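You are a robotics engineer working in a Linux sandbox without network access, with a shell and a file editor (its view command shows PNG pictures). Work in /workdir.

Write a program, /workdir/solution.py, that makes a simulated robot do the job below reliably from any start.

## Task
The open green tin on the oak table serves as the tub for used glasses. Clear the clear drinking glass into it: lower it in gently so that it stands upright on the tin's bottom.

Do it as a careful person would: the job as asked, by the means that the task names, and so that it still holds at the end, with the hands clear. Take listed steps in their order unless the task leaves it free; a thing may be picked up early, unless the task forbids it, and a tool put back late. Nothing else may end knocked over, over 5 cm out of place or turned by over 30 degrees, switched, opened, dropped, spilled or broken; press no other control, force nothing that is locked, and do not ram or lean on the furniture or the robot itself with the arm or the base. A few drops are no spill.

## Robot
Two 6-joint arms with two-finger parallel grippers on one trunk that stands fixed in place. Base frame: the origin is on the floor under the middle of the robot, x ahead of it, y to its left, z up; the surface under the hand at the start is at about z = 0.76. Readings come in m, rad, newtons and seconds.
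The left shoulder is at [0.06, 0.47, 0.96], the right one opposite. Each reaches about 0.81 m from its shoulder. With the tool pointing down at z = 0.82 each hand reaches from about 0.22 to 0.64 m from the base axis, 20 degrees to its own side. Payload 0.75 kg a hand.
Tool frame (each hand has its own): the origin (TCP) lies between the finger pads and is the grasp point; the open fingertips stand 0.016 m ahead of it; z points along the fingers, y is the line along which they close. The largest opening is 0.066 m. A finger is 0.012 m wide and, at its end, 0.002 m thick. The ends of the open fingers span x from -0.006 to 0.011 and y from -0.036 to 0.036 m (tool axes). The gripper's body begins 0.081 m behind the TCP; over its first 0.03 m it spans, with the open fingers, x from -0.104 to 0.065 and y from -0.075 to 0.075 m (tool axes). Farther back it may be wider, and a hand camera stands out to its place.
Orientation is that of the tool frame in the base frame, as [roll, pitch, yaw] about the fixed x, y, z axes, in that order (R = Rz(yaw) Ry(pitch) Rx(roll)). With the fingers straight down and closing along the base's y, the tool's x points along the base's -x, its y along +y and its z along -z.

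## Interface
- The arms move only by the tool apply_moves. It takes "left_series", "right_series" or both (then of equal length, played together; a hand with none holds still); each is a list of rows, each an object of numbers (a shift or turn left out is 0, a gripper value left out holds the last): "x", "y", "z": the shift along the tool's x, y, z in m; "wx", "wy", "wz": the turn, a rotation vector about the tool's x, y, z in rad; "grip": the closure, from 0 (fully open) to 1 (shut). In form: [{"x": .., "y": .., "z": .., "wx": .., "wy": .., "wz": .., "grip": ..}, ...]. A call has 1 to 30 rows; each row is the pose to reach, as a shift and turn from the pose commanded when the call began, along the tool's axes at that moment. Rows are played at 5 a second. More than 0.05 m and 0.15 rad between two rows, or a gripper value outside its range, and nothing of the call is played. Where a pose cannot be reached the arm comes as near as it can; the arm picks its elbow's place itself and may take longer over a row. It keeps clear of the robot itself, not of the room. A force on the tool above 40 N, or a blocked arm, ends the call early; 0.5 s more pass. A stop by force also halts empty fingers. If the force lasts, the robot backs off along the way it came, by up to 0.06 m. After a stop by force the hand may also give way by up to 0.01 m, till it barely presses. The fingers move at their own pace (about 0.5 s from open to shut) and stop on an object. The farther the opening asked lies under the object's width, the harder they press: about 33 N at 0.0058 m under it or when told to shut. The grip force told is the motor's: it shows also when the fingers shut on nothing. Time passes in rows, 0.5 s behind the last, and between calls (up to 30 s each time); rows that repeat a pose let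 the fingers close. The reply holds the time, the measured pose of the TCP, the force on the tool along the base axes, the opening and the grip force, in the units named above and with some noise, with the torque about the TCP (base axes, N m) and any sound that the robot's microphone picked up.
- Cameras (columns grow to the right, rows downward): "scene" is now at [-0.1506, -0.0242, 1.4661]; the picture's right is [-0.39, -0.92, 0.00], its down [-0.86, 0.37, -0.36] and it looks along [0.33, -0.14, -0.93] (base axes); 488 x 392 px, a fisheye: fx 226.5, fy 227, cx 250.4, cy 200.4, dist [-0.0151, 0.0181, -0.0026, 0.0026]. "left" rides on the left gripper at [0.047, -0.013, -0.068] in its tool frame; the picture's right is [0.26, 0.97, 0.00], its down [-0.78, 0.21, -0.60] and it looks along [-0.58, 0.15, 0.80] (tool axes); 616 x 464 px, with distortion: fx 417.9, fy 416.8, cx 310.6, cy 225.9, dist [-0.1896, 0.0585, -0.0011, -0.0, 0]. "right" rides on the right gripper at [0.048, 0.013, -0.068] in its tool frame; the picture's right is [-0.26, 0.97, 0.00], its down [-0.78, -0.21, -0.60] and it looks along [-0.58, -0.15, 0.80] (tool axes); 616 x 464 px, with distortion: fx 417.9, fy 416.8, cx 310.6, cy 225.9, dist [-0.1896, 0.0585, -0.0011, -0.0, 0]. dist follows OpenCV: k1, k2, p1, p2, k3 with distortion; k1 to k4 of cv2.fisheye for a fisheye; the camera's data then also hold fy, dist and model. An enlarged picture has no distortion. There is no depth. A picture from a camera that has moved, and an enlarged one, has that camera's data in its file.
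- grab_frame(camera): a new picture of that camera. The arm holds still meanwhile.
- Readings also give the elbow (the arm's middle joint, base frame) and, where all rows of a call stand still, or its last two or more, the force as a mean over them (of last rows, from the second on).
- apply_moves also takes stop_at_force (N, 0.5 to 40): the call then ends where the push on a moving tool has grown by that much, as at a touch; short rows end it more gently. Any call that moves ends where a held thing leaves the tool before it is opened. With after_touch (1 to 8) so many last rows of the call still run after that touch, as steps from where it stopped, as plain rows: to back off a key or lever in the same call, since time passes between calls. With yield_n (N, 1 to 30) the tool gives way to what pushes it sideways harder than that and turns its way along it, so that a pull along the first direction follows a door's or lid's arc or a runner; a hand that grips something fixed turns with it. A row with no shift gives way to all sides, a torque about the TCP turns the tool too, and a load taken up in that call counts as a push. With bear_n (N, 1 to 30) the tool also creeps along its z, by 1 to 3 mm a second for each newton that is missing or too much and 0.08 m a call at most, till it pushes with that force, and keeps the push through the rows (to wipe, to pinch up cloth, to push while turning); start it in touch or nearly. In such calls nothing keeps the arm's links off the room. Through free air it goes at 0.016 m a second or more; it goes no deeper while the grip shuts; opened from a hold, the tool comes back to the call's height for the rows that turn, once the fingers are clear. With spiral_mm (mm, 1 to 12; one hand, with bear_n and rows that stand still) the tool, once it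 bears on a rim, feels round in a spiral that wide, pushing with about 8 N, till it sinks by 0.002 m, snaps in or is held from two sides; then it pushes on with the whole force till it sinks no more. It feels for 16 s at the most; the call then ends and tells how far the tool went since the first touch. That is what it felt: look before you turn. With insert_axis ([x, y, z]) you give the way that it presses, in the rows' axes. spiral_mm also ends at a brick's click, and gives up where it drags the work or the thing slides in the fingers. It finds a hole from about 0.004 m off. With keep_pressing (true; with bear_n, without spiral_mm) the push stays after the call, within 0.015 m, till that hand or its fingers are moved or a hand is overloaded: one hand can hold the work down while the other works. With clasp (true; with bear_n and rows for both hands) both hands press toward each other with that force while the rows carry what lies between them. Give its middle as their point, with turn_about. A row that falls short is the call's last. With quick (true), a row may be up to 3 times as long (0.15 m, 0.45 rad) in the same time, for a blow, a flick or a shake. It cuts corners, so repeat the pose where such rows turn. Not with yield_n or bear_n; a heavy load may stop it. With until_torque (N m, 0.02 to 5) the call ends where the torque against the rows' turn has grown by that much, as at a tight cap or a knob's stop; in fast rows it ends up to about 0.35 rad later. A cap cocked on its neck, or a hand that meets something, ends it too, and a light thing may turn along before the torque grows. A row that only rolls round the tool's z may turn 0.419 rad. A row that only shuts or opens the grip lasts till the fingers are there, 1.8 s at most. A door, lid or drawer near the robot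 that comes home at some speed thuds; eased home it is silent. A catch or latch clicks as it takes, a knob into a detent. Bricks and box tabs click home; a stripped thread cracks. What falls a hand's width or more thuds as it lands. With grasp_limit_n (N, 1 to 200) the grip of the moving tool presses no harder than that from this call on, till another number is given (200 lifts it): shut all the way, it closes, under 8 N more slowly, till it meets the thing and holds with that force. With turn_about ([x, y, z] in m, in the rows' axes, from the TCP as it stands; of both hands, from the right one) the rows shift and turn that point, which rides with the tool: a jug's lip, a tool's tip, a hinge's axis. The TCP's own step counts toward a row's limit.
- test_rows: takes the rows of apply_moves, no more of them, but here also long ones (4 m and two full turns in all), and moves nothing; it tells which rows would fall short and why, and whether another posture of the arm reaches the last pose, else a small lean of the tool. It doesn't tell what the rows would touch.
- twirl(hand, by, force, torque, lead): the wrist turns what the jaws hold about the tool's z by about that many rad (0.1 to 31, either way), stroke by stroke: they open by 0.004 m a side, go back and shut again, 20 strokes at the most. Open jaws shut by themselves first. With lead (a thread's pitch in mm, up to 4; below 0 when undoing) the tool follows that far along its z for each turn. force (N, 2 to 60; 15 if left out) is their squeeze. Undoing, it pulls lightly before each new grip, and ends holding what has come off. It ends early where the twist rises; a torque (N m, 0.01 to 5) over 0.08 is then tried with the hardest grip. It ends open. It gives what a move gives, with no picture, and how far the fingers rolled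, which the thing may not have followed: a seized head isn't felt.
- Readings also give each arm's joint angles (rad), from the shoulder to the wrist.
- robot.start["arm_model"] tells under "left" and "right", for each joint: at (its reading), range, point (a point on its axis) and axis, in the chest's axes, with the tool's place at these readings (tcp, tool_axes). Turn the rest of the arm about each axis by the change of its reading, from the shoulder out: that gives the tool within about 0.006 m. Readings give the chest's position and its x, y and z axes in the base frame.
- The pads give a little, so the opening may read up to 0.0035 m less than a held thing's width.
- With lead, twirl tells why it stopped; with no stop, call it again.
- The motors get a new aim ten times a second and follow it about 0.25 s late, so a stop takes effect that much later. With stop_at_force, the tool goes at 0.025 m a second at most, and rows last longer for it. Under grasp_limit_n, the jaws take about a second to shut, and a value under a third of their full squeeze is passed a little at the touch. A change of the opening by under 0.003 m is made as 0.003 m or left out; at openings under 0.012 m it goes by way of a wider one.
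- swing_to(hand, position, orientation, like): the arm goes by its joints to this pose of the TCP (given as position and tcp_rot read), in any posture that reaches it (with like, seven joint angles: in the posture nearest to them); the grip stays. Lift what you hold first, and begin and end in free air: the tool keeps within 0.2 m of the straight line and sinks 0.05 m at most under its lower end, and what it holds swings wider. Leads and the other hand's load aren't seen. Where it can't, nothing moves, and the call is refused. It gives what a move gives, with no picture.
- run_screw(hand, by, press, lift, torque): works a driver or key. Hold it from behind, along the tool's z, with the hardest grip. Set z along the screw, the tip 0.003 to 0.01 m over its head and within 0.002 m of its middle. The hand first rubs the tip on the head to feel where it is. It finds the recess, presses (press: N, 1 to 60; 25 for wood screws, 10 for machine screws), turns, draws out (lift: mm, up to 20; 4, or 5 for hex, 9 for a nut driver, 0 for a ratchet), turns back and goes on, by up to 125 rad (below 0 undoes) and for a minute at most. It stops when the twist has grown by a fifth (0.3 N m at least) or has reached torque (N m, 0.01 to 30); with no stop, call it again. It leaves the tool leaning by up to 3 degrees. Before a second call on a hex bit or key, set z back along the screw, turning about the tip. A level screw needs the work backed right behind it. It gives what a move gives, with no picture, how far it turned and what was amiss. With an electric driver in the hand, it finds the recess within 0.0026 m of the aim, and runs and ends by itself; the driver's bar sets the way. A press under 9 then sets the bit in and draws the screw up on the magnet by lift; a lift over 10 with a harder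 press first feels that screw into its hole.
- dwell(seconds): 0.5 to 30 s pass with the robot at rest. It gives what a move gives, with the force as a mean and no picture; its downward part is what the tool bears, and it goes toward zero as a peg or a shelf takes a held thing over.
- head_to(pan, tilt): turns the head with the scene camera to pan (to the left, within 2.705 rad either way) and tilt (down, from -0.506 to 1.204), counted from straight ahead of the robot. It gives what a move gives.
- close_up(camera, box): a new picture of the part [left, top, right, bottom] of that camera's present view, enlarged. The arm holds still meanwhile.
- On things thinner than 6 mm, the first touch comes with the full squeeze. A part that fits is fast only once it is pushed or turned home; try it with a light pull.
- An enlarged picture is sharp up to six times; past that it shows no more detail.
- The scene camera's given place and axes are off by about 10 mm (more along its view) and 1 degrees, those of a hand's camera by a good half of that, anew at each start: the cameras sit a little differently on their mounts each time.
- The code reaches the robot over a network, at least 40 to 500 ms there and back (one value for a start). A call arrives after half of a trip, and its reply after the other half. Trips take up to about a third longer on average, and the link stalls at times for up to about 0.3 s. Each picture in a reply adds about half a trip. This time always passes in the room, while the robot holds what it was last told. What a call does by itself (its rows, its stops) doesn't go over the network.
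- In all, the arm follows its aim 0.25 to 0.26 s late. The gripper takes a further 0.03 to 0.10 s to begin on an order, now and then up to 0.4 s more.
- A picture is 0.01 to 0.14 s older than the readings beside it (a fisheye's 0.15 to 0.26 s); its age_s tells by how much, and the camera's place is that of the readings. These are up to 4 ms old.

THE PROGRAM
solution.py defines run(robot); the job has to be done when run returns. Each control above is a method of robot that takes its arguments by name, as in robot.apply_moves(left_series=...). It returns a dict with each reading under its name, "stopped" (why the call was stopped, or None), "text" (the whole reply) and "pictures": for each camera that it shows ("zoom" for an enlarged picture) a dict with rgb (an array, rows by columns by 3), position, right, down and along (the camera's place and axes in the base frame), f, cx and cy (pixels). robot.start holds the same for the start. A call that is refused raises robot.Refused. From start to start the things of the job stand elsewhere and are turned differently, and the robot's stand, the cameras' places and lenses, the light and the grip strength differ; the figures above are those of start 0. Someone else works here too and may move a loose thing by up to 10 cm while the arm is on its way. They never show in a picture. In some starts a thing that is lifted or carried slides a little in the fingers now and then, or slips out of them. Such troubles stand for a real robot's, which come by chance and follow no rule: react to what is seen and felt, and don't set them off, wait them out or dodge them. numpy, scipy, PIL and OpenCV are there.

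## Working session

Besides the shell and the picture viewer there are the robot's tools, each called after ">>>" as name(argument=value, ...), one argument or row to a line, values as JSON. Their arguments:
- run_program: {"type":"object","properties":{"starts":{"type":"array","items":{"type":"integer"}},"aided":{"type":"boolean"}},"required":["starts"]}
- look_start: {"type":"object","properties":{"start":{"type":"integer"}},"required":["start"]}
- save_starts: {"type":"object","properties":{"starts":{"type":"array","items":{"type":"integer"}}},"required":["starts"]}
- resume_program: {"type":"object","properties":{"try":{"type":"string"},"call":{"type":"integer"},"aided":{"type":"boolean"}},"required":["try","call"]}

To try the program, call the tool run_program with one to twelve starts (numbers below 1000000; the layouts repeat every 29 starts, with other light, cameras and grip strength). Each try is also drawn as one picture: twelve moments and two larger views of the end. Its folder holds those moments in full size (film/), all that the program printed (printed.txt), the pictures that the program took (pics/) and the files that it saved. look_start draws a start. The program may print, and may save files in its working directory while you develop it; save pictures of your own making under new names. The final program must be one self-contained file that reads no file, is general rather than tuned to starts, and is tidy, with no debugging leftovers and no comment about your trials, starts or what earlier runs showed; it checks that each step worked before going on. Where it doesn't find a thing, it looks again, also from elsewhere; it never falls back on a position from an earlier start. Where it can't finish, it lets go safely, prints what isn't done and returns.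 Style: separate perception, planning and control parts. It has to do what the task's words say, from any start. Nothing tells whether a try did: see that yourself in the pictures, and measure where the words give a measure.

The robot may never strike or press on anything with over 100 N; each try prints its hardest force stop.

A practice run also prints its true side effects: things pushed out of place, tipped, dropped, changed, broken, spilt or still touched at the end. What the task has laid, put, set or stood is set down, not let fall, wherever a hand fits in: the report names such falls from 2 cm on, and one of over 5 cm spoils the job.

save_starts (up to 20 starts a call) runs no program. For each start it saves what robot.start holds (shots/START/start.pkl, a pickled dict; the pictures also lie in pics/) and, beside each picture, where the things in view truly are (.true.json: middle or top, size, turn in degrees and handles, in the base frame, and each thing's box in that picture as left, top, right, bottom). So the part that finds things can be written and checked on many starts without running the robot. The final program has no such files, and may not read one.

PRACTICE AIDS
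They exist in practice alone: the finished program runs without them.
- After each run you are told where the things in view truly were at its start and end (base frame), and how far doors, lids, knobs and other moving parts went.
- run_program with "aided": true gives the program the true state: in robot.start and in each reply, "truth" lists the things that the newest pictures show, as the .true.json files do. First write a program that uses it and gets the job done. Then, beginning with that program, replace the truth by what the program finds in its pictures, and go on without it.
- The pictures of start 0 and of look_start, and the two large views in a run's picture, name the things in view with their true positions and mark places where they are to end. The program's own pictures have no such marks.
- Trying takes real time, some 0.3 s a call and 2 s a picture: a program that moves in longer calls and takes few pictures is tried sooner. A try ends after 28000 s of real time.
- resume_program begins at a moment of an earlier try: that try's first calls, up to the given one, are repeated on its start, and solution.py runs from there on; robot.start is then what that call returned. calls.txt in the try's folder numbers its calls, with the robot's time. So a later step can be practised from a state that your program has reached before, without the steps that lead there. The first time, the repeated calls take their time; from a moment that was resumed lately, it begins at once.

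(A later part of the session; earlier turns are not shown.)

>>> run_program(
  starts=[418,419,420,421,422,423,424,425,426],
)

```text
start 418: the program ran to its end; ended at 96 s after 64 calls; force stops 0; side effects: none; picture: runs/043_start418/film.png
truly, at the start (base frame, m): tumbler middle [0.275, -0.166, 0.806], turned -100.0 degrees; games tin middle [0.38, 0.084, 0.802], turned 139.0 degrees; remote power key middle [0.483, 0.272, 0.784], slid to -0.0 (shut 0.0, open 0.002); remote louder key middle [0.517, 0.27, 0.784], slid to -0.0 (shut 0.0, open 0.002); remote channel key middle [0.517, 0.29, 0.784], slid to -0.0 (shut 0.0, open 0.002); remote quieter key middle [0.541, 0.27, 0.784], slid to -0.0 (shut 0.0, open 0.002); remote mute key middle [0.541, 0.29, 0.784], slid to -0.0 (shut 0.0, open 0.002); television remote middle [0.552, 0.28, 0.772], turned 180.0 degrees
truly, at the end (base frame, m): tumbler middle [0.391, 0.07, 0.81], turned -151.0 degrees; games tin middle [0.38, 0.08, 0.802], turned 138.0 degrees; lid middle [0.37, 0.55, 0.777], turned 90.0 degrees; mug middle [0.533, -0.56, 0.807], turned -120.0 degrees; teaspoon middle [0.523, -0.44, 0.767], turned 170.0 degrees; remote power key middle [0.483, 0.272, 0.784], slid to -0.0 (shut 0.0, open 0.002); remote channel key middle [0.517, 0.29, 0.784], slid to -0.0 (shut 0.0, open 0.002); remote louder key middle [0.517, 0.27, 0.784], slid to -0.0 (shut 0.0, open 0.002); remote mute key middle [0.541, 0.29, 0.784], slid to -0.0 (shut 0.0, open 0.002)
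truly, parts that move: remote power key slides from 0 (shut) to 2 (open) mm: -0 at the start, -0 to -0 on the way, -0 at the end; remote louder key slides from 0 (shut) to 2 (open) mm: -0 at the start, -0 to -0 on the way, -0 at the end; remote channel key slides from 0 (shut) to 2 (open) mm: -0 at the start, -0 to -0 on the way, -0 at the end; remote quieter key slides from 0 (shut) to 2 (open) mm: -0 at the start, -0 to -0 on the way, -0 at the end; remote mute key slides from 0 (shut) to 2 (open) mm: -0 at the start, -0 to -0 on the way, -0 at the end; spray trigger turns from 0 (shut) to 20 (open) degrees: -0 at the start, -0 to -0 on the way, -0 at the end
Done: the glass stands upright in the tin.

start 419: the program ran to its end; ended at 91 s after 63 calls; force stops 0; side effects: none; picture: runs/043_start419/film.png
truly, at the start (base frame, m): tumbler middle [0.425, -0.175, 0.806], turned 115.0 degrees; games tin middle [0.449, 0.076, 0.802], turned -86.0 degrees
truly, at the end (base frame, m): tumbler middle [0.435, 0.087, 0.81], turned 103.0 degrees; games tin middle [0.449, 0.076, 0.802], turned -86.0 degrees; lid middle [0.37, 0.65, 0.777], turned 90.0 degrees; remote power key middle [0.584, 0.372, 0.784], slid to -0.0 (shut 0.0, open 0.002)
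truly, parts that move: remote power key slides from 0 (shut) to 2 (open) mm: -0 at the start, -0 to -0 on the way, -0 at the end; remote louder key slides from 0 (shut) to 2 (open) mm: -0 at the start, -0 to -0 on the way, -0 at the end; remote quieter key slides from 0 (shut) to 2 (open) mm: -0 at the start, -0 to -0 on the way, -0 at the end
Done: the glass stands upright in the tin.

start 420: the program ran to its end; ended at 142 s after 105 calls; force stops 0; side effects: none; picture: runs/043_start420/film.png
truly, at the start (base frame, m): tumbler middle [0.656, -0.142, 0.806], turned 3.0 degrees; games tin middle [0.681, 0.235, 0.802], turned -137.0 degrees
truly, at the end (base frame, m): tumbler middle [0.649, 0.243, 0.81], turned 17.0 degrees; games tin middle [0.681, 0.235, 0.802], turned -137.0 degrees
truly, parts that move: remote power key slides from 0 (shut) to 2 (open) mm: -0 at the start, -0 to -0 on the way, -0 at the end; right table drawer slides from 0 (shut) to 330 (open) mm: 0 at the start, 0 to 0 on the way, 0 at the end; remote louder key slides from 0 (shut) to 2 (open) mm: -0 at the start, -0 to -0 on the way, -0 at the end; left table drawer slides from 0 (shut) to 330 (open) mm: 0 at the start, 0 to 0 on the way, 0 at the end; remote channel key slides from 0 (shut) to 2 (open) mm: -0 at the start, -0 to -0 on the way, -0 at the end; remote quieter key slides from 0 (shut) to 2 (open) mm: -0 at the start, -0 to -0 on the way, -0 at the end; remote mute key slides from 0 (shut) to 2 (open) mm: -0 at the start, -0 to -0 on the way, -0 at the end
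Setback: the glass is no longer where it was seen.
Done: the glass stands upright in the tin.

start 421: the program ran to its end; ended at 157 s after 115 calls; force stops 0; side effects: none; picture: runs/043_start421/film.png
truly, at the start (base frame, m): tumbler middle [0.675, -0.151, 0.806], turned 40.0 degrees; games tin middle [0.681, 0.223, 0.802], turned 129.0 degrees
truly, at the end (base frame, m): tumbler middle [0.653, 0.233, 0.81], turned 6.0 degrees; games tin middle [0.681, 0.223, 0.802], turned 129.0 degrees
truly, parts that move: remote power key slides from 0 (shut) to 2 (open) mm: -0 at the start, -0 to -0 on the way, -0 at the end; right table drawer slides from 0 (shut) to 330 (open) mm: 0 at the start, 0 to 0 on the way, 0 at the end; remote louder key slides from 0 (shut) to 2 (open) mm: -0 at the start, -0 to -0 on the way, -0 at the end; remote quieter key slides from 0 (shut) to 2 (open) mm: -0 at the start, -0 to -0 on the way, -0 at the end; remote channel key slides from 0 (shut) to 2 (open) mm: -0 at the start, -0 to -0 on the way, -0 at the end; remote mute key slides from 0 (shut) to 2 (open) mm: -0 at the start, -0 to -0 on the way, -0 at the end; left table drawer slides from 0 (shut) to 330 (open) mm: 0 at the start, 0 to 0 on the way, 0 at the end
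Setback: the glass slipped out of the fingers.
Done: the glass stands upright in the tin.

start 422: the program ran to its end; ended at 62 s after 54 calls; force stops 0; side effects: none; picture: runs/043_start422/film.png
truly, at the start (base frame, m): tumbler middle [0.455, -0.692, 0.806], turned -149.0 degrees; games tin middle [0.621, -0.445, 0.802], turned 47.0 degrees
truly, at the end (base frame, m): tumbler middle [0.625, -0.432, 0.81], turned -148.0 degrees; games tin middle [0.621, -0.445, 0.802], turned 47.0 degrees
truly, parts that move: remote louder key slides from 0 (shut) to 2 (open) mm: -0 at the start, -0 to -0 on the way, -0 at the end; remote channel key slides from 0 (shut) to 2 (open) mm: -0 at the start, -0 to -0 on the way, -0 at the end; remote quieter key slides from 0 (shut) to 2 (open) mm: -0 at the start, -0 to -0 on the way, -0 at the end; right table drawer slides from 0 (shut) to 330 (open) mm: 0 at the start, 0 to 0 on the way, 0 at the end; remote mute key slides from 0 (shut) to 2 (open) mm: -0 at the start, -0 to -0 on the way, -0 at the end; left table drawer slides from 0 (shut) to 330 (open) mm: 0 at the start, 0 to 0 on the way, 0 at the end
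Done: the glass stands upright in the tin.

start 423: the program ran to its end; ended at 93 s after 56 calls; force stops 0; side effects: none; picture: runs/043_start423/film.png
truly, at the start (base frame, m): tumbler middle [0.509, -0.225, 0.806], turned 13.0 degrees; games tin middle [0.318, 0.058, 0.802], turned 67.0 degrees; remote power key middle [0.55, 0.236, 0.784], slid to -0.0 (shut 0.0, open 0.002); remote louder key middle [0.584, 0.234, 0.784], slid to -0.0 (shut 0.0, open 0.002); remote channel key middle [0.584, 0.254, 0.784], slid to -0.0 (shut 0.0, open 0.002); remote quieter key middle [0.608, 0.234, 0.784], slid to -0.0 (shut 0.0, open 0.002); remote mute key middle [0.608, 0.254, 0.784], slid to -0.0 (shut 0.0, open 0.002); television remote middle [0.619, 0.244, 0.772], turned 180.0 degrees
truly, at the end (base frame, m): tumbler middle [0.318, 0.059, 0.81], turned -1.0 degrees; games tin middle [0.318, 0.058, 0.802], turned 67.0 degrees; lid middle [0.37, 0.55, 0.777], turned 90.0 degrees; teaspoon middle [0.59, -0.476, 0.767], turned 170.0 degrees
truly, parts that move: remote power key slides from 0 (shut) to 2 (open) mm: -0 at the start, -0 to -0 on the way, -0 at the end; remote louder key slides from 0 (shut) to 2 (open) mm: -0 at the start, -0 to -0 on the way, -0 at the end; remote channel key slides from 0 (shut) to 2 (open) mm: -0 at the start, -0 to -0 on the way, -0 at the end; remote quieter key slides from 0 (shut) to 2 (open) mm: -0 at the start, -0 to -0 on the way, -0 at the end; remote mute key slides from 0 (shut) to 2 (open) mm: -0 at the start, -0 to -0 on the way, -0 at the end; spray trigger turns from 0 (shut) to 20 (open) degrees: -0 at the start, -0 to -0 on the way, -0 at the end
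Done: the glass stands upright in the tin.

start 424: the program ran to its end; ended at 70 s after 54 calls; force stops 0; side effects: none; picture: runs/043_start424/film.png
truly, at the start (base frame, m): tumbler middle [0.423, -0.165, 0.806], turned 103.0 degrees; games tin middle [0.371, 0.129, 0.802], turned 138.0 degrees; remote power key middle [0.579, 0.172, 0.784], slid to -0.0 (shut 0.0, open 0.002); lid middle [0.37, 0.45, 0.777], turned 90.0 degrees; remote louder key middle [0.613, 0.17, 0.784], slid to -0.0 (shut 0.0, open 0.002); remote channel key middle [0.613, 0.19, 0.784], slid to -0.0 (shut 0.0, open 0.002); sponge middle [0.6, 0.3, 0.776]; remote quieter key middle [0.637, 0.17, 0.784], slid to -0.0 (shut 0.0, open 0.002); remote mute key middle [0.637, 0.19, 0.784], slid to -0.0 (shut 0.0, open 0.002)
truly, at the end (base frame, m): tumbler middle [0.377, 0.115, 0.81], turned 79.0 degrees; games tin middle [0.371, 0.129, 0.802], turned 137.0 degrees; lid middle [0.37, 0.45, 0.777], turned 90.0 degrees; surface cleaner spray middle [0.62, 0.57, 0.895], turned -90.0 degrees
truly, parts that move: remote power key slides from 0 (shut) to 2 (open) mm: -0 at the start, -0 to -0 on the way, -0 at the end; remote louder key slides from 0 (shut) to 2 (open) mm: -0 at the start, -0 to -0 on the way, -0 at the end; remote channel key slides from 0 (shut) to 2 (open) mm: -0 at the start, -0 to -0 on the way, -0 at the end; remote quieter key slides from 0 (shut) to 2 (open) mm: -0 at the start, -0 to -0 on the way, -0 at the end; remote mute key slides from 0 (shut) to 2 (open) mm: -0 at the start, -0 to -0 on the way, -0 at the end; right table drawer slides from 0 (shut) to 330 (open) mm: 0 at the start, 0 to 0 on the way, 0 at the end
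Done: the glass stands upright in the tin.

start 425: the program ran to its end; ended at 72 s after 65 calls; force stops 0; side effects: none; picture: runs/043_start425/film.png
truly, at the start (base frame, m): tumbler middle [0.386, -0.124, 0.806], turned -7.0 degrees; games tin middle [0.469, 0.146, 0.802], turned -26.0 degrees; remote power key middle [0.505, 0.322, 0.784], slid to -0.0 (shut 0.0, open 0.002); remote louder key middle [0.539, 0.32, 0.784], slid to -0.0 (shut 0.0, open 0.002); remote channel key middle [0.539, 0.34, 0.784], slid to -0.0 (shut 0.0, open 0.002); remote quieter key middle [0.563, 0.32, 0.784], slid to -0.0 (shut 0.0, open 0.002); remote mute key middle [0.563, 0.34, 0.784], slid to -0.0 (shut 0.0, open 0.002); television remote middle [0.574, 0.33, 0.772], turned -180.0 degrees
truly, at the end (base frame, m): tumbler middle [0.45, 0.146, 0.81], turned 9.0 degrees; games tin middle [0.469, 0.146, 0.802], turned -26.0 degrees; lid middle [0.42, 0.6, 0.777], turned 90.0 degrees; mug middle [0.555, -0.509, 0.807], turned -120.0 degrees; remote power key middle [0.505, 0.322, 0.784], slid to -0.0 (shut 0.0, open 0.002); teaspoon middle [0.545, -0.39, 0.767], turned 170.0 degrees; remote channel key middle [0.539, 0.34, 0.784], slid to -0.0 (shut 0.0, open 0.002); remote louder key middle [0.539, 0.32, 0.784], slid to -0.0 (shut 0.0, open 0.002); mug middle [0.555, -0.67, 0.807], turned -70.0 degrees; remote mute key middle [0.563, 0.34, 0.784], slid to -0.0 (shut 0.0, open 0.002)
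truly, parts that move: remote power key slides from 0 (shut) to 2 (open) mm: -0 at the start, -0 to -0 on the way, -0 at the end; remote louder key slides from 0 (shut) to 2 (open) mm: -0 at the start, -0 to -0 on the way, -0 at the end; remote channel key slides from 0 (shut) to 2 (open) mm: -0 at the start, -0 to -0 on the way, -0 at the end; remote quieter key slides from 0 (shut) to 2 (open) mm: -0 at the start, -0 to -0 on the way, -0 at the end; remote mute key slides from 0 (shut) to 2 (open) mm: -0 at the start, -0 to -0 on the way, -0 at the end; left table drawer slides from 0 (shut) to 330 (open) mm: 0 at the start, 0 to 0 on the way, 0 at the end; right table drawer slides from 0 (shut) to 330 (open) mm: 0 at the start, 0 to 0 on the way, 0 at the end
Done: the glass stands upright in the tin.

start 426: the program ran to its end; ended at 79 s after 63 calls; force stops 0; side effects: none; picture: runs/043_start426/film.png
truly, at the start (base frame, m): tumbler middle [0.38, -0.151, 0.806], turned 99.0 degrees; games tin middle [0.419, 0.091, 0.802], turned -100.0 degrees
truly, at the end (base frame, m): tumbler middle [0.406, 0.087, 0.81], turned 62.0 degrees; games tin middle [0.419, 0.091, 0.802], turned -100.0 degrees; lid middle [0.42, 0.6, 0.777], turned 90.0 degrees
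truly, parts that move: right table drawer slides from 0 (shut) to 330 (open) mm: 0 at the start, 0 to 0 on the way, 0 at the end; remote power key slides from 0 (shut) to 2 (open) mm: -0 at the start, -0 to -0 on the way, -0 at the end; remote louder key slides from 0 (shut) to 2 (open) mm: -0 at the start, -0 to -0 on the way, -0 at the end; remote channel key slides from 0 (shut) to 2 (open) mm: -0 at the start, -0 to -0 on the way, -0 at the end; remote quieter key slides from 0 (shut) to 2 (open) mm: -0 at the start, -0 to -0 on the way, -0 at the end; remote mute key slides from 0 (shut) to 2 (open) mm: -0 at the start, -0 to -0 on the way, -0 at the end; left table drawer slides from 0 (shut) to 330 (open) mm: 0 at the start, 0 to 0 on the way, 0 at the end
Done: the glass stands upright in the tin.
```

View /workdir/runs/043_start421/film.png

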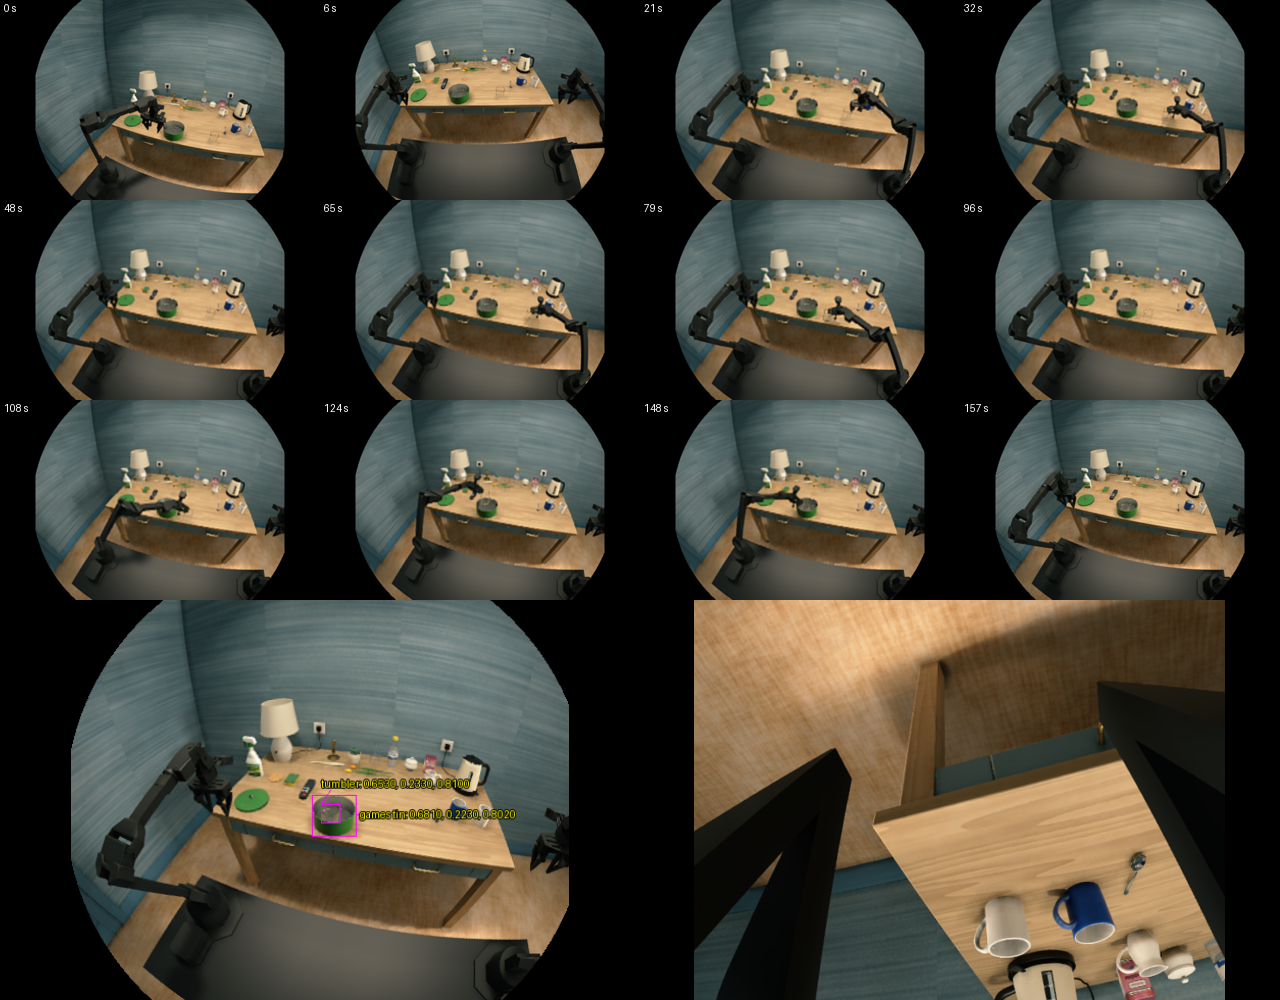

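```bash
cd /workdir && sed -n 420,860p solution.py
```

```text
# A nearly straight arm is too weak to raise the glass, and reads its joints' friction as a large force.
EASY_STRETCH = 0.555        # shoulder to wrist, up to which the arm is free of that
LIFT_STRETCH = 0.542        # to which the standing glass is drawn in before it is lifted
PICK_STRETCH = 0.575        # at most, where the glass is taken
FULL_STRETCH = 0.585        # at most, at other times
SPARE_LEAN = np.radians(8.0)    # how far hand and glass may be tilted to gain reach
LEANS = np.radians(np.arange(0.0, 57.6, 2.5))
NEAR_LOOK_LEAN = np.radians(33.0)   # beyond it, the hand's camera sees the rim too much edge-on
WORK_OPENING = 0.042            # with which the fingers go onto the wall and leave it
WALL_ROLL = np.radians(5.0)     # the wall's taper, and the droop of the hanging glass
TIN_LIFT = TIN_HEIGHT + 0.04    # how high the glass is carried over the tin's rim
TABLE_LIFT = 0.04               # and over bare table


@dataclass
class Pose:
    position: np.ndarray
    rotation: np.ndarray

    def shifted(self, by):
        return Pose(self.position + by, self.rotation)

    def turned(self, rotation_vector, about):
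        turn = Rotation.from_rotvec(rotation_vector).as_matrix()
        return Pose(about + turn @ (self.position - about), turn @ self.rotation)

    def skewed(self, skew):
        return Pose(self.position, self.rotation @ skew)

    @property
    def wrist(self):
        return self.position - HAND_LENGTH * self.rotation[:, 2]


def tool_rotation(heading, lean, roll=0.0):
    """Fingers down, their tips leaning toward the heading, closing across it."""
    ahead = bearing(heading)
    z = np.sin(lean) * ahead - np.cos(lean) * UP
    y = np.cross(UP, ahead)
    return Rotation.from_rotvec(roll * ahead).as_matrix() @ np.column_stack([np.cross(y, z), y, z])


def heading_to(hand, point):
    offset = point - SHOULDERS[hand]
    return np.arctan2(offset[1], offset[0])


def nearest_shoulder(points):
    """The horizontal distance to it."""
    return np.min([apart(points, shoulder) for shoulder in SHOULDERS.values()], axis=0)


def stretch(hand, pose):
    return np.linalg.norm(pose.wrist - SHOULDERS[hand])


def stretch_cost(distance, limit, spare):
    """Slight near the limit, clear within the spare reach beyond it, and steep past that."""
    beyond = distance - limit
    return (0.3 * np.clip(1.0 + beyond / 0.03, 0.0, 1.0) ** 2 + 40.0 * np.clip(beyond, 0.0, spare)
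            + 200.0 * np.maximum(beyond - spare, 0.0))


def wrist_bend(hand, pose):
    """The sine of the angle by which the tool points below the forearm; the wrist flips at 0."""
    span = pose.wrist - SHOULDERS[hand]
    length = np.linalg.norm(span)
    cosine = (FOREARM ** 2 + length ** 2 - UPPER_ARM ** 2) / (2 * FOREARM * length)
    slope = np.arcsin(span[2] / length) - np.arccos(np.clip(cosine, -1.0, 1.0))
    return pose.rotation[:, 2] @ (np.sin(slope) * unit(level(span)) - np.cos(slope) * UP)


def within_reach(hand, pose, limit, skew, pivot_depth):
    """The pose, leant back about a point below it and then drawn toward the shoulder, as the arm needs."""
    axis = unit(np.cross(pose.position - SHOULDERS[hand], UP))
    for lean in np.linspace(0.0, SPARE_LEAN, 33):
        leant = pose.turned(lean * axis, pose.position - pivot_depth * UP)
        span = leant.skewed(skew).wrist - SHOULDERS[hand]
        if np.linalg.norm(span) <= limit:
            return leant
    excess = np.linalg.norm(level(span)) - np.sqrt(max(limit ** 2 - span[2] ** 2, 0.01))
    return leant.shifted(-excess * unit(level(span)))


def path(start, goal, speed):
    """The poses of an eased move, five a second."""
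    shift = goal.position - start.position
    turn = Rotation.from_matrix(goal.rotation @ start.rotation.T).as_rotvec()
    count = int(np.clip(np.ceil(1.5 * max(np.linalg.norm(shift) / (0.2 * speed),
                                          np.linalg.norm(turn) / 0.12)), 1, 30))
    times = np.arange(1, count + 1) / count
    return [start.turned(share * turn, start.position).shifted(share * shift)
            for share in times ** 2 * (3 - 2 * times)]


def rest_pose(hand, inward):
    """Drawn in and raised, with the arm turned toward the robot's middle by that angle."""
    heading = -inward * np.sign(SHOULDERS[hand][1])
    return Pose(SHOULDERS[hand] + 0.22 * bearing(heading) + 0.14 * UP, tool_rotation(heading, 0.0))


def looking_pose(hand, point, distance, least_lean):
    """A pose from which the hand's camera sees the point between the fingertips."""
    camera = np.array([0.047, -0.013 * np.sign(SHOULDERS[hand][1]), -0.068])
    target = camera + distance * unit(np.array([PAD_X, 0.0, TIP_Z]) - camera)
    for lean in np.linspace(least_lean, np.radians(40.0), 9):
        rotation = tool_rotation(heading_to(hand, point), lean)
        pose = Pose(point - rotation @ target, rotation)
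        if stretch(hand, pose) < PICK_STRETCH - 0.015:
            break
    return pose


@dataclass
class Hold:
    """A pinch of the glass's wall, on its left (side 1) or right (-1) as seen along the heading.

    Leaning the hand in the plane of the wall adds reach, but the finger then meets the rim
    sooner, so the pinch is shallower.
    """
    hand: str
    lean: float
    side: int
    skew: np.ndarray        # the hand's read orientation, in its true axes

    def by_lean(self, degrees, values):
        return np.interp(np.degrees(self.lean), degrees, values)

    @property
    def depth(self):
        return self.by_lean([0, 20, 30, 40, 50, 60], [0.036, 0.028, 0.018, 0.011, 0.005, 0.001])

    @property
    def tin_setback(self):
        """How far short of the tin's middle the glass goes, to keep the camera off the tin's rim."""
        return self.by_lean([20, 45], [0.0, 0.025])

    def outward(self, heading):
        """From the glass's middle toward the pinch."""
        return self.side * np.cross(UP, bearing(heading))

    def pose(self, rim, heading):
        """The tool's pose when it pinches the glass whose rim has its middle at 'rim'."""
        rotation = tool_rotation(heading, self.lean, -self.side * WALL_ROLL)
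        pinch = (rim + self.by_lean([0, 50], [0.0365, 0.0345]) * self.outward(heading)
                 + self.by_lean([20, 50], [0.001, 0.003]) * bearing(heading) - self.depth * UP)
        return Pose(pinch - PAD_X * rotation[:, 0], rotation)

    def pose_in_tin(self, tin, heading):
        place = tin - self.tin_setback * bearing(heading) - 0.005 * self.outward(heading)
        return self.pose(at_height(place, RIM_Z + TIN_FLOOR), heading)

    def approach(self, heading):
        """From the pinch to where the fingertips stand clear above the rim."""
        rise = self.depth + TIP_Z * np.cos(self.lean) + 0.022
        return rise * UP - self.by_lean([0, 50], [0.014, 0.03]) * bearing(heading)

    def near_look(self, rim, heading):
        """Just above the glass, and upright enough to see into it."""
        hold = replace(self, lean=min(self.lean, NEAR_LOOK_LEAN))
        return hold.pose(rim, heading).shifted(hold.approach(heading) - 0.02 * hold.outward(heading))

    def strain(self, distance, placing):
        """The cost of a stretch of the arm; in placing, the spare lean may add to its reach."""
        if placing:
            spare = (HAND_LENGTH * np.cos(self.lean) + GLASS_HEIGHT) * SPARE_LEAN
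            return stretch_cost(distance, FULL_STRETCH - 0.005, spare)
        return stretch_cost(distance, PICK_STRETCH, 0.0)

    def least_stretch(self, places, lift=0.0, setback=0.0):
        """The arm's stretch with the glass held over these places, at the best heading."""
        shoulder = SHOULDERS[self.hand]
        wrist = self.pose(np.array([-setback, 0.0, RIM_Z + lift]), 0.0).skewed(self.skew).wrist
        across = np.maximum(apart(places, shoulder) - np.linalg.norm(level(wrist)), 0.0)
        return np.hypot(across, wrist[2] - shoulder[2])

    def picking_cost(self, places):
        return self.strain(self.least_stretch(places), False)

    def placing_cost(self, places, into_tin):
        lift, setback = (TIN_LIFT, self.tin_setback) if into_tin else (0.015, 0.0)
        return self.strain(self.least_stretch(places, lift, setback), True)

    @property
    def effort(self):
        return 1.0 + (self.lean / np.radians(35.0)) ** 3

    def refined(self, skew, rim, target, into_tin, cramped):
        """The hold with the lean that suits what its own hand has seen.

        A glass in a cramped place has no room to be slid nearer before the lift, so the hand leans more.
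        """
        def cost(hold):
            slide = max(hold.least_stretch(rim) - LIFT_STRETCH, 0.0)
            return (hold.effort + 2.0 * hold.picking_cost(rim) + hold.placing_cost(target, into_tin)
                    + 60.0 * cramped * slide)

        return min((replace(self, lean=lean, skew=skew) for lean in LEANS), key=cost)

    def crowding(self, pose, place, tin):
        """The cost of the low parts of the open hand coming near the tin's wall or the robot's stand."""
        parts = [[PAD_X, self.side * (WORK_OPENING / 2 + 0.01), 0.0], [PAD_X, -self.side * WORK_OPENING / 2, 0.0]]
        if self.lean > np.radians(33.0) and not in_tin(place, tin):
            parts.append([0.058, 0.0, -0.072])
        parts = pose.position + np.array(parts) @ pose.rotation.T
        to_tin = (apart(parts, tin) - TIN_RADIUS) * (-1.0 if in_tin(place, tin) else 1.0)
        return 60.0 * (max(0.025 - to_tin.min(), 0.0) + max(STAND_FRONT - parts[:, 0].min(), 0.0))

    def best_heading(self, place, tin, placing):
        """The cost and heading that suit the arm best for taking or setting down the glass at a place."""
        options = []
        for turn in np.radians(np.arange(-90.0, 90.1, 3.0)):
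            heading = heading_to(self.hand, place) + turn
            if placing and in_tin(place, tin):
                pose, cost = self.pose_in_tin(tin, heading).shifted(TIN_LIFT * UP), 0.0
            else:
                pose = self.pose(at_height(place, RIM_Z), heading)
                cost = self.crowding(pose, place, tin)
            cost += self.strain(stretch(self.hand, pose.skewed(self.skew)), placing)
            options.append((cost + 0.1 * turn ** 2 + 10.0 * max(0.3 - wrist_bend(self.hand, pose), 0.0), heading))
        return min(options)


@dataclass
class Leg:
    """One carry of the glass: into the tin, or to a spot on the table for another hold."""
    hold: Hold
    spot: np.ndarray        # None for the tin
    last_hand: str          # the hand that will reach into the tin
    feasible: bool


def in_tin(place, tin):
    return apart(place, tin) < TIN_RADIUS


def relay_spots(table, glass, tin):
    """Free spots on the table that the glass can reach at a low height, and a cost for tight ones."""
    spots, room = table.points.reshape(-1, 3), table.clearance.ravel()
    free = (room > 0.038) & (spots[:, 0] > STAND_FRONT + 0.07) & (not in_tin(glass, tin))
    spots, room = spots[free], room[free]
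    for share in np.linspace(0.2, 1.0, 9):
        on_way = glass + share * level(spots - glass)
        clear = (table.at(on_way) > 0.036) & (apart(on_way, tin) > TIN_RADIUS + GLASS_RADIUS + 0.03)
        clear |= (apart(on_way, glass) < 0.04) & (share < 1.0)
        spots, room = spots[clear], room[clear]
    return spots, 0.6 * (np.maximum(0.11 - room, 0.0) / 0.06) ** 2 + 0.3 * apart(spots, glass)


def plan_leg(glass, tin, table, failed):
    """The first leg of the easiest way into the tin; 'failed' counts fruitless tries by hand and side."""
    holds = [Hold(hand, lean, 1, np.eye(3)) for hand in SHOULDERS for lean in LEANS]
    effort = np.array([hold.effort + 0.3 * (failed[hold.hand, 1] + failed[hold.hand, -1]) for hold in holds])
    picking = effort + [hold.picking_cost(glass) for hold in holds]
    placing = np.array([hold.placing_cost(tin, True) for hold in holds])
    direct = picking + placing
    cost, hold, spot, last = direct.min(), holds[direct.argmin()], None, holds[direct.argmin()]

    spots, tightness = relay_spots(table, glass, tin)
    if len(spots):
        first = picking[:, None] + [hold.placing_cost(spots, False) for hold in holds]
        second = (effort + placing)[:, None] + [hold.picking_cost(spots) for hold in holds]
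        total = first.min(axis=0) + second.min(axis=0) + tightness
        best = total.argmin()
        if total[best] < cost:
            cost, spot = total[best], spots[best]
            hold, last = holds[first[:, best].argmin()], holds[second[:, best].argmin()]

    def side_cost(side):
        """A glass swings toward the pinch if it comes loose, so there should be table or the tin on that side."""
        option = replace(hold, side=side)
        taking, heading = option.best_heading(glass, tin, False)
        leaving, _ = option.best_heading(tin if spot is None else spot, tin, True)
        landing = glass + 0.08 * option.outward(heading)
        unsafe = table.at(landing) == 0.0 and apart(landing, tin) > TIN_RADIUS + GLASS_RADIUS
        inboard = option.outward(heading) @ unit(level(glass))
        return taking + leaving + 0.9 * unsafe - 0.2 * inboard + failed[hold.hand, side]

    return Leg(replace(hold, side=min((1, -1), key=side_cost)), spot, last.hand, cost < 24.0)


def slide_before_lift(hand, pose, glass, tin, table):
    """The shift of the held glass to where the arm can raise it, back from the table's edge and the tin's wall."""
    shifts = level_grid(np.zeros(3), 0.044, 0.002).reshape(-1, 3)
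    shifts = shifts[np.linalg.norm(shifts, axis=1) < 0.045]
    excess = np.linalg.norm(pose.wrist + shifts - SHOULDERS[hand], axis=1) - LIFT_STRETCH
    room = np.abs(apart(glass + shifts, tin) - TIN_RADIUS) - 0.02
    if not in_tin(glass, tin):
        room = np.minimum(room, table.at(glass + shifts))
    cost = np.linalg.norm(shifts, axis=1) + 20.0 * np.maximum(excess, 0.0) + 3.0 * np.maximum(0.055 - room, 0.0)
    return shifts[cost.argmin()]


def righting_track(lying, table):
    """Where the fingers go to tip a lying glass onto its foot by the top of its mouth.

    Where it would have no room to stand, they slide it along by its foot instead; None if neither can be done.
    """
    out = bearing(lying.azimuth)
    foot = at_height(lying.middle - GLASS_HEIGHT / 2 * out, TABLE_Z)
    if table.at(foot - 0.055 * out) > 0.0:
        lip = GLASS_HEIGHT + 1j * (FOOT_RADIUS + RIM_RADIUS)
        turns = np.linspace(0.0, 1.05, 11)[:, None]
        swung = lip * np.exp(1j * turns)
        arc = foot + (swung.real - 0.003 - 0.012 * turns) * out + swung.imag * UP       # pressing on the lip
        return np.vstack([arc[0] + np.outer([0.055, 0.035, 0.015], out), arc, arc[-1] - 0.02 * out + 0.012 * UP])
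    if table.at(lying.middle + 0.07 * out) > 0.0:
        return foot + 0.055 * UP + np.outer(np.linspace(-0.05, 0.06, 9), out)
    return None


def plan_push(track, tin):
    """The hand and its poses for a push along a track, the fingers hooking as far as reach allows; or None."""
    way, options = unit(level(track[-1] - track[0])), []
    for hand in SHOULDERS:
        ahead = bearing(heading_to(hand, track[0]))
        facing = way if way @ ahead > -0.2 else -way
        hooked = tool_rotation(np.arctan2(facing[1], facing[0]), np.radians(15.0) * (facing @ way))
        for lean in LEANS:
            rotation = Rotation.from_rotvec(lean * np.cross(ahead, UP)).as_matrix() @ hooked
            poses = [Pose(point - rotation @ [PAD_X, 0.0, -0.006], rotation) for point in track]
            parts = poses[0].position + np.vstack([GRIPPER_BODY, [PAD_X, 0.0, TIP_Z]]) @ rotation.T
            ground = TABLE_Z + TIN_HEIGHT * (apart(parts, tin) < TIN_RADIUS + 0.02)
            if max(stretch(hand, pose) for pose in poses) < EASY_STRETCH + 0.005 and all(parts[:, 2] > ground + 0.012):
                options.append((lean - rotation[:, 2] @ way, hand, poses))
    return min(options, key=lambda option: option[0])[1:] if options else None


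# ------------------------------------------------------------------- control

class Setback(Exception):
    """A step did not work out; the job goes on from a fresh look."""


class Impasse(Setback):
    """A full search has shown no way to go on; two in a row end the job."""


class Link:
    """The robot's calls, and its newest readings."""

    def __init__(self, robot):
        self.robot = robot
        self.readings = robot.start

    def call(self, name, **arguments):
        try:
            reply = getattr(self.robot, name)(**arguments)
        except self.robot.Refused as refusal:
            raise Setback(f"{name} was refused: {refusal}") from refusal
        if "time_s" in reply:
            self.readings = reply
        return reply

    def picture(self, camera):
        return self.call("grab_frame", camera=camera)["pictures"][camera]


class Arm:
    """One arm. Its joints are soft, so every move is reckoned from the measured pose."""

    TOUCH = 4.0             # N beyond the friction, at which a lowered glass stands
    OBSTACLE = 11.0         # N, more than the friction ever reads

    def __init__(self, link, hand):
        self.link, self.hand = link, hand
        self.skew = np.eye(3)               # the read orientation, in the true tool axes
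        self.camera_offset = np.zeros(3)
        self.fingers_seen = 0.35            # how clearly they showed for that offset

    def reading(self, name):
        return self.link.readings[f"{self.hand}_{name}"]

    @property
    def pose(self):
        return Pose(np.array(self.reading("position")),
                    Rotation.from_euler("xyz", self.reading("tcp_rot")).as_matrix())

    @property
    def true_pose(self):
        return self.pose.skewed(self.skew.T)

    @property
    def pinching(self):
        return 0.001 < self.reading("finger_gap") < 0.016 and self.reading("grip_force") > 5.0

    @property
    def bearing_down(self):
        """The force with which the arm presses down, taken across its length, where friction shows least."""
        span = self.pose.wrist - SHOULDERS[self.hand]
        across = unit(np.cross(np.cross(span, UP), span))
        return across @ self.reading("contact_force")

    def reachable(self, pose, limit=FULL_STRETCH):
        return within_reach(self.hand, pose, limit, self.skew, GLASS_HEIGHT * self.pinching)

    def eased(self, goal):
        """The goal, moved out a little if a nearly straight arm has to lift without turning its elbow.

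        The friction of a straightening elbow offsets that of the rising shoulder in the force reading.
        """
        now, then = self.pose, goal.skewed(self.skew)
        growth = stretch(self.hand, then) - stretch(self.hand, now)
        lifting = then.wrist[2] - now.wrist[2] > (-0.01 if self.bearing_down < -6.0 else 0.008)
        if lifting and stretch(self.hand, now) > EASY_STRETCH and -0.015 < growth < 0.003:
            return goal.shifted((0.003 - growth) * unit(then.wrist - SHOULDERS[self.hand]))
        return goal

    def play(self, rows):
        """Returns why the rows were stopped, if they were."""
        laden = self.pinching and "grip" not in rows[-1]
        stopped = self.link.call("apply_moves", **{f"{self.hand}_series": rows})["stopped"]
        if laden and not self.pinching:
            raise Setback("the glass slipped out of the fingers")
        return stopped

    def set_opening(self, *openings, shift=np.zeros(3)):
        row = dict(zip("xyz", map(float, self.pose.rotation.T @ shift)))
        self.play([{**row, "grip": 1.0 - opening / FULL_OPENING} for opening in openings])

    def missing(self, pose):
        """The shift and turn from the measured pose to another, in the tool's axes."""
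        now = self.pose
        turn = Rotation.from_matrix(now.rotation.T @ pose.rotation).as_rotvec()
        return now.rotation.T @ (pose.position - now.position), turn

    def follow(self, poses):
        """Play the poses, reckoned from the measured one; returns why they were stopped, if they were."""
        names = ("x", "y", "z", "wx", "wy", "wz")
        return self.play([dict(zip(names, map(float, np.concatenate(self.missing(pose))))) for pose in poses])

    def step(self, goal, speed):
        """One move, without regard to where the arm ends up."""
        return self.follow(path(self.pose, goal.skewed(self.skew), speed))

    @property
    def slack(self):
        """How far the command has to rise before the shoulder follows."""
        return np.interp(self.bearing_down, [-11.0, 3.0], [0.0, 0.036])

    def relax(self):
```

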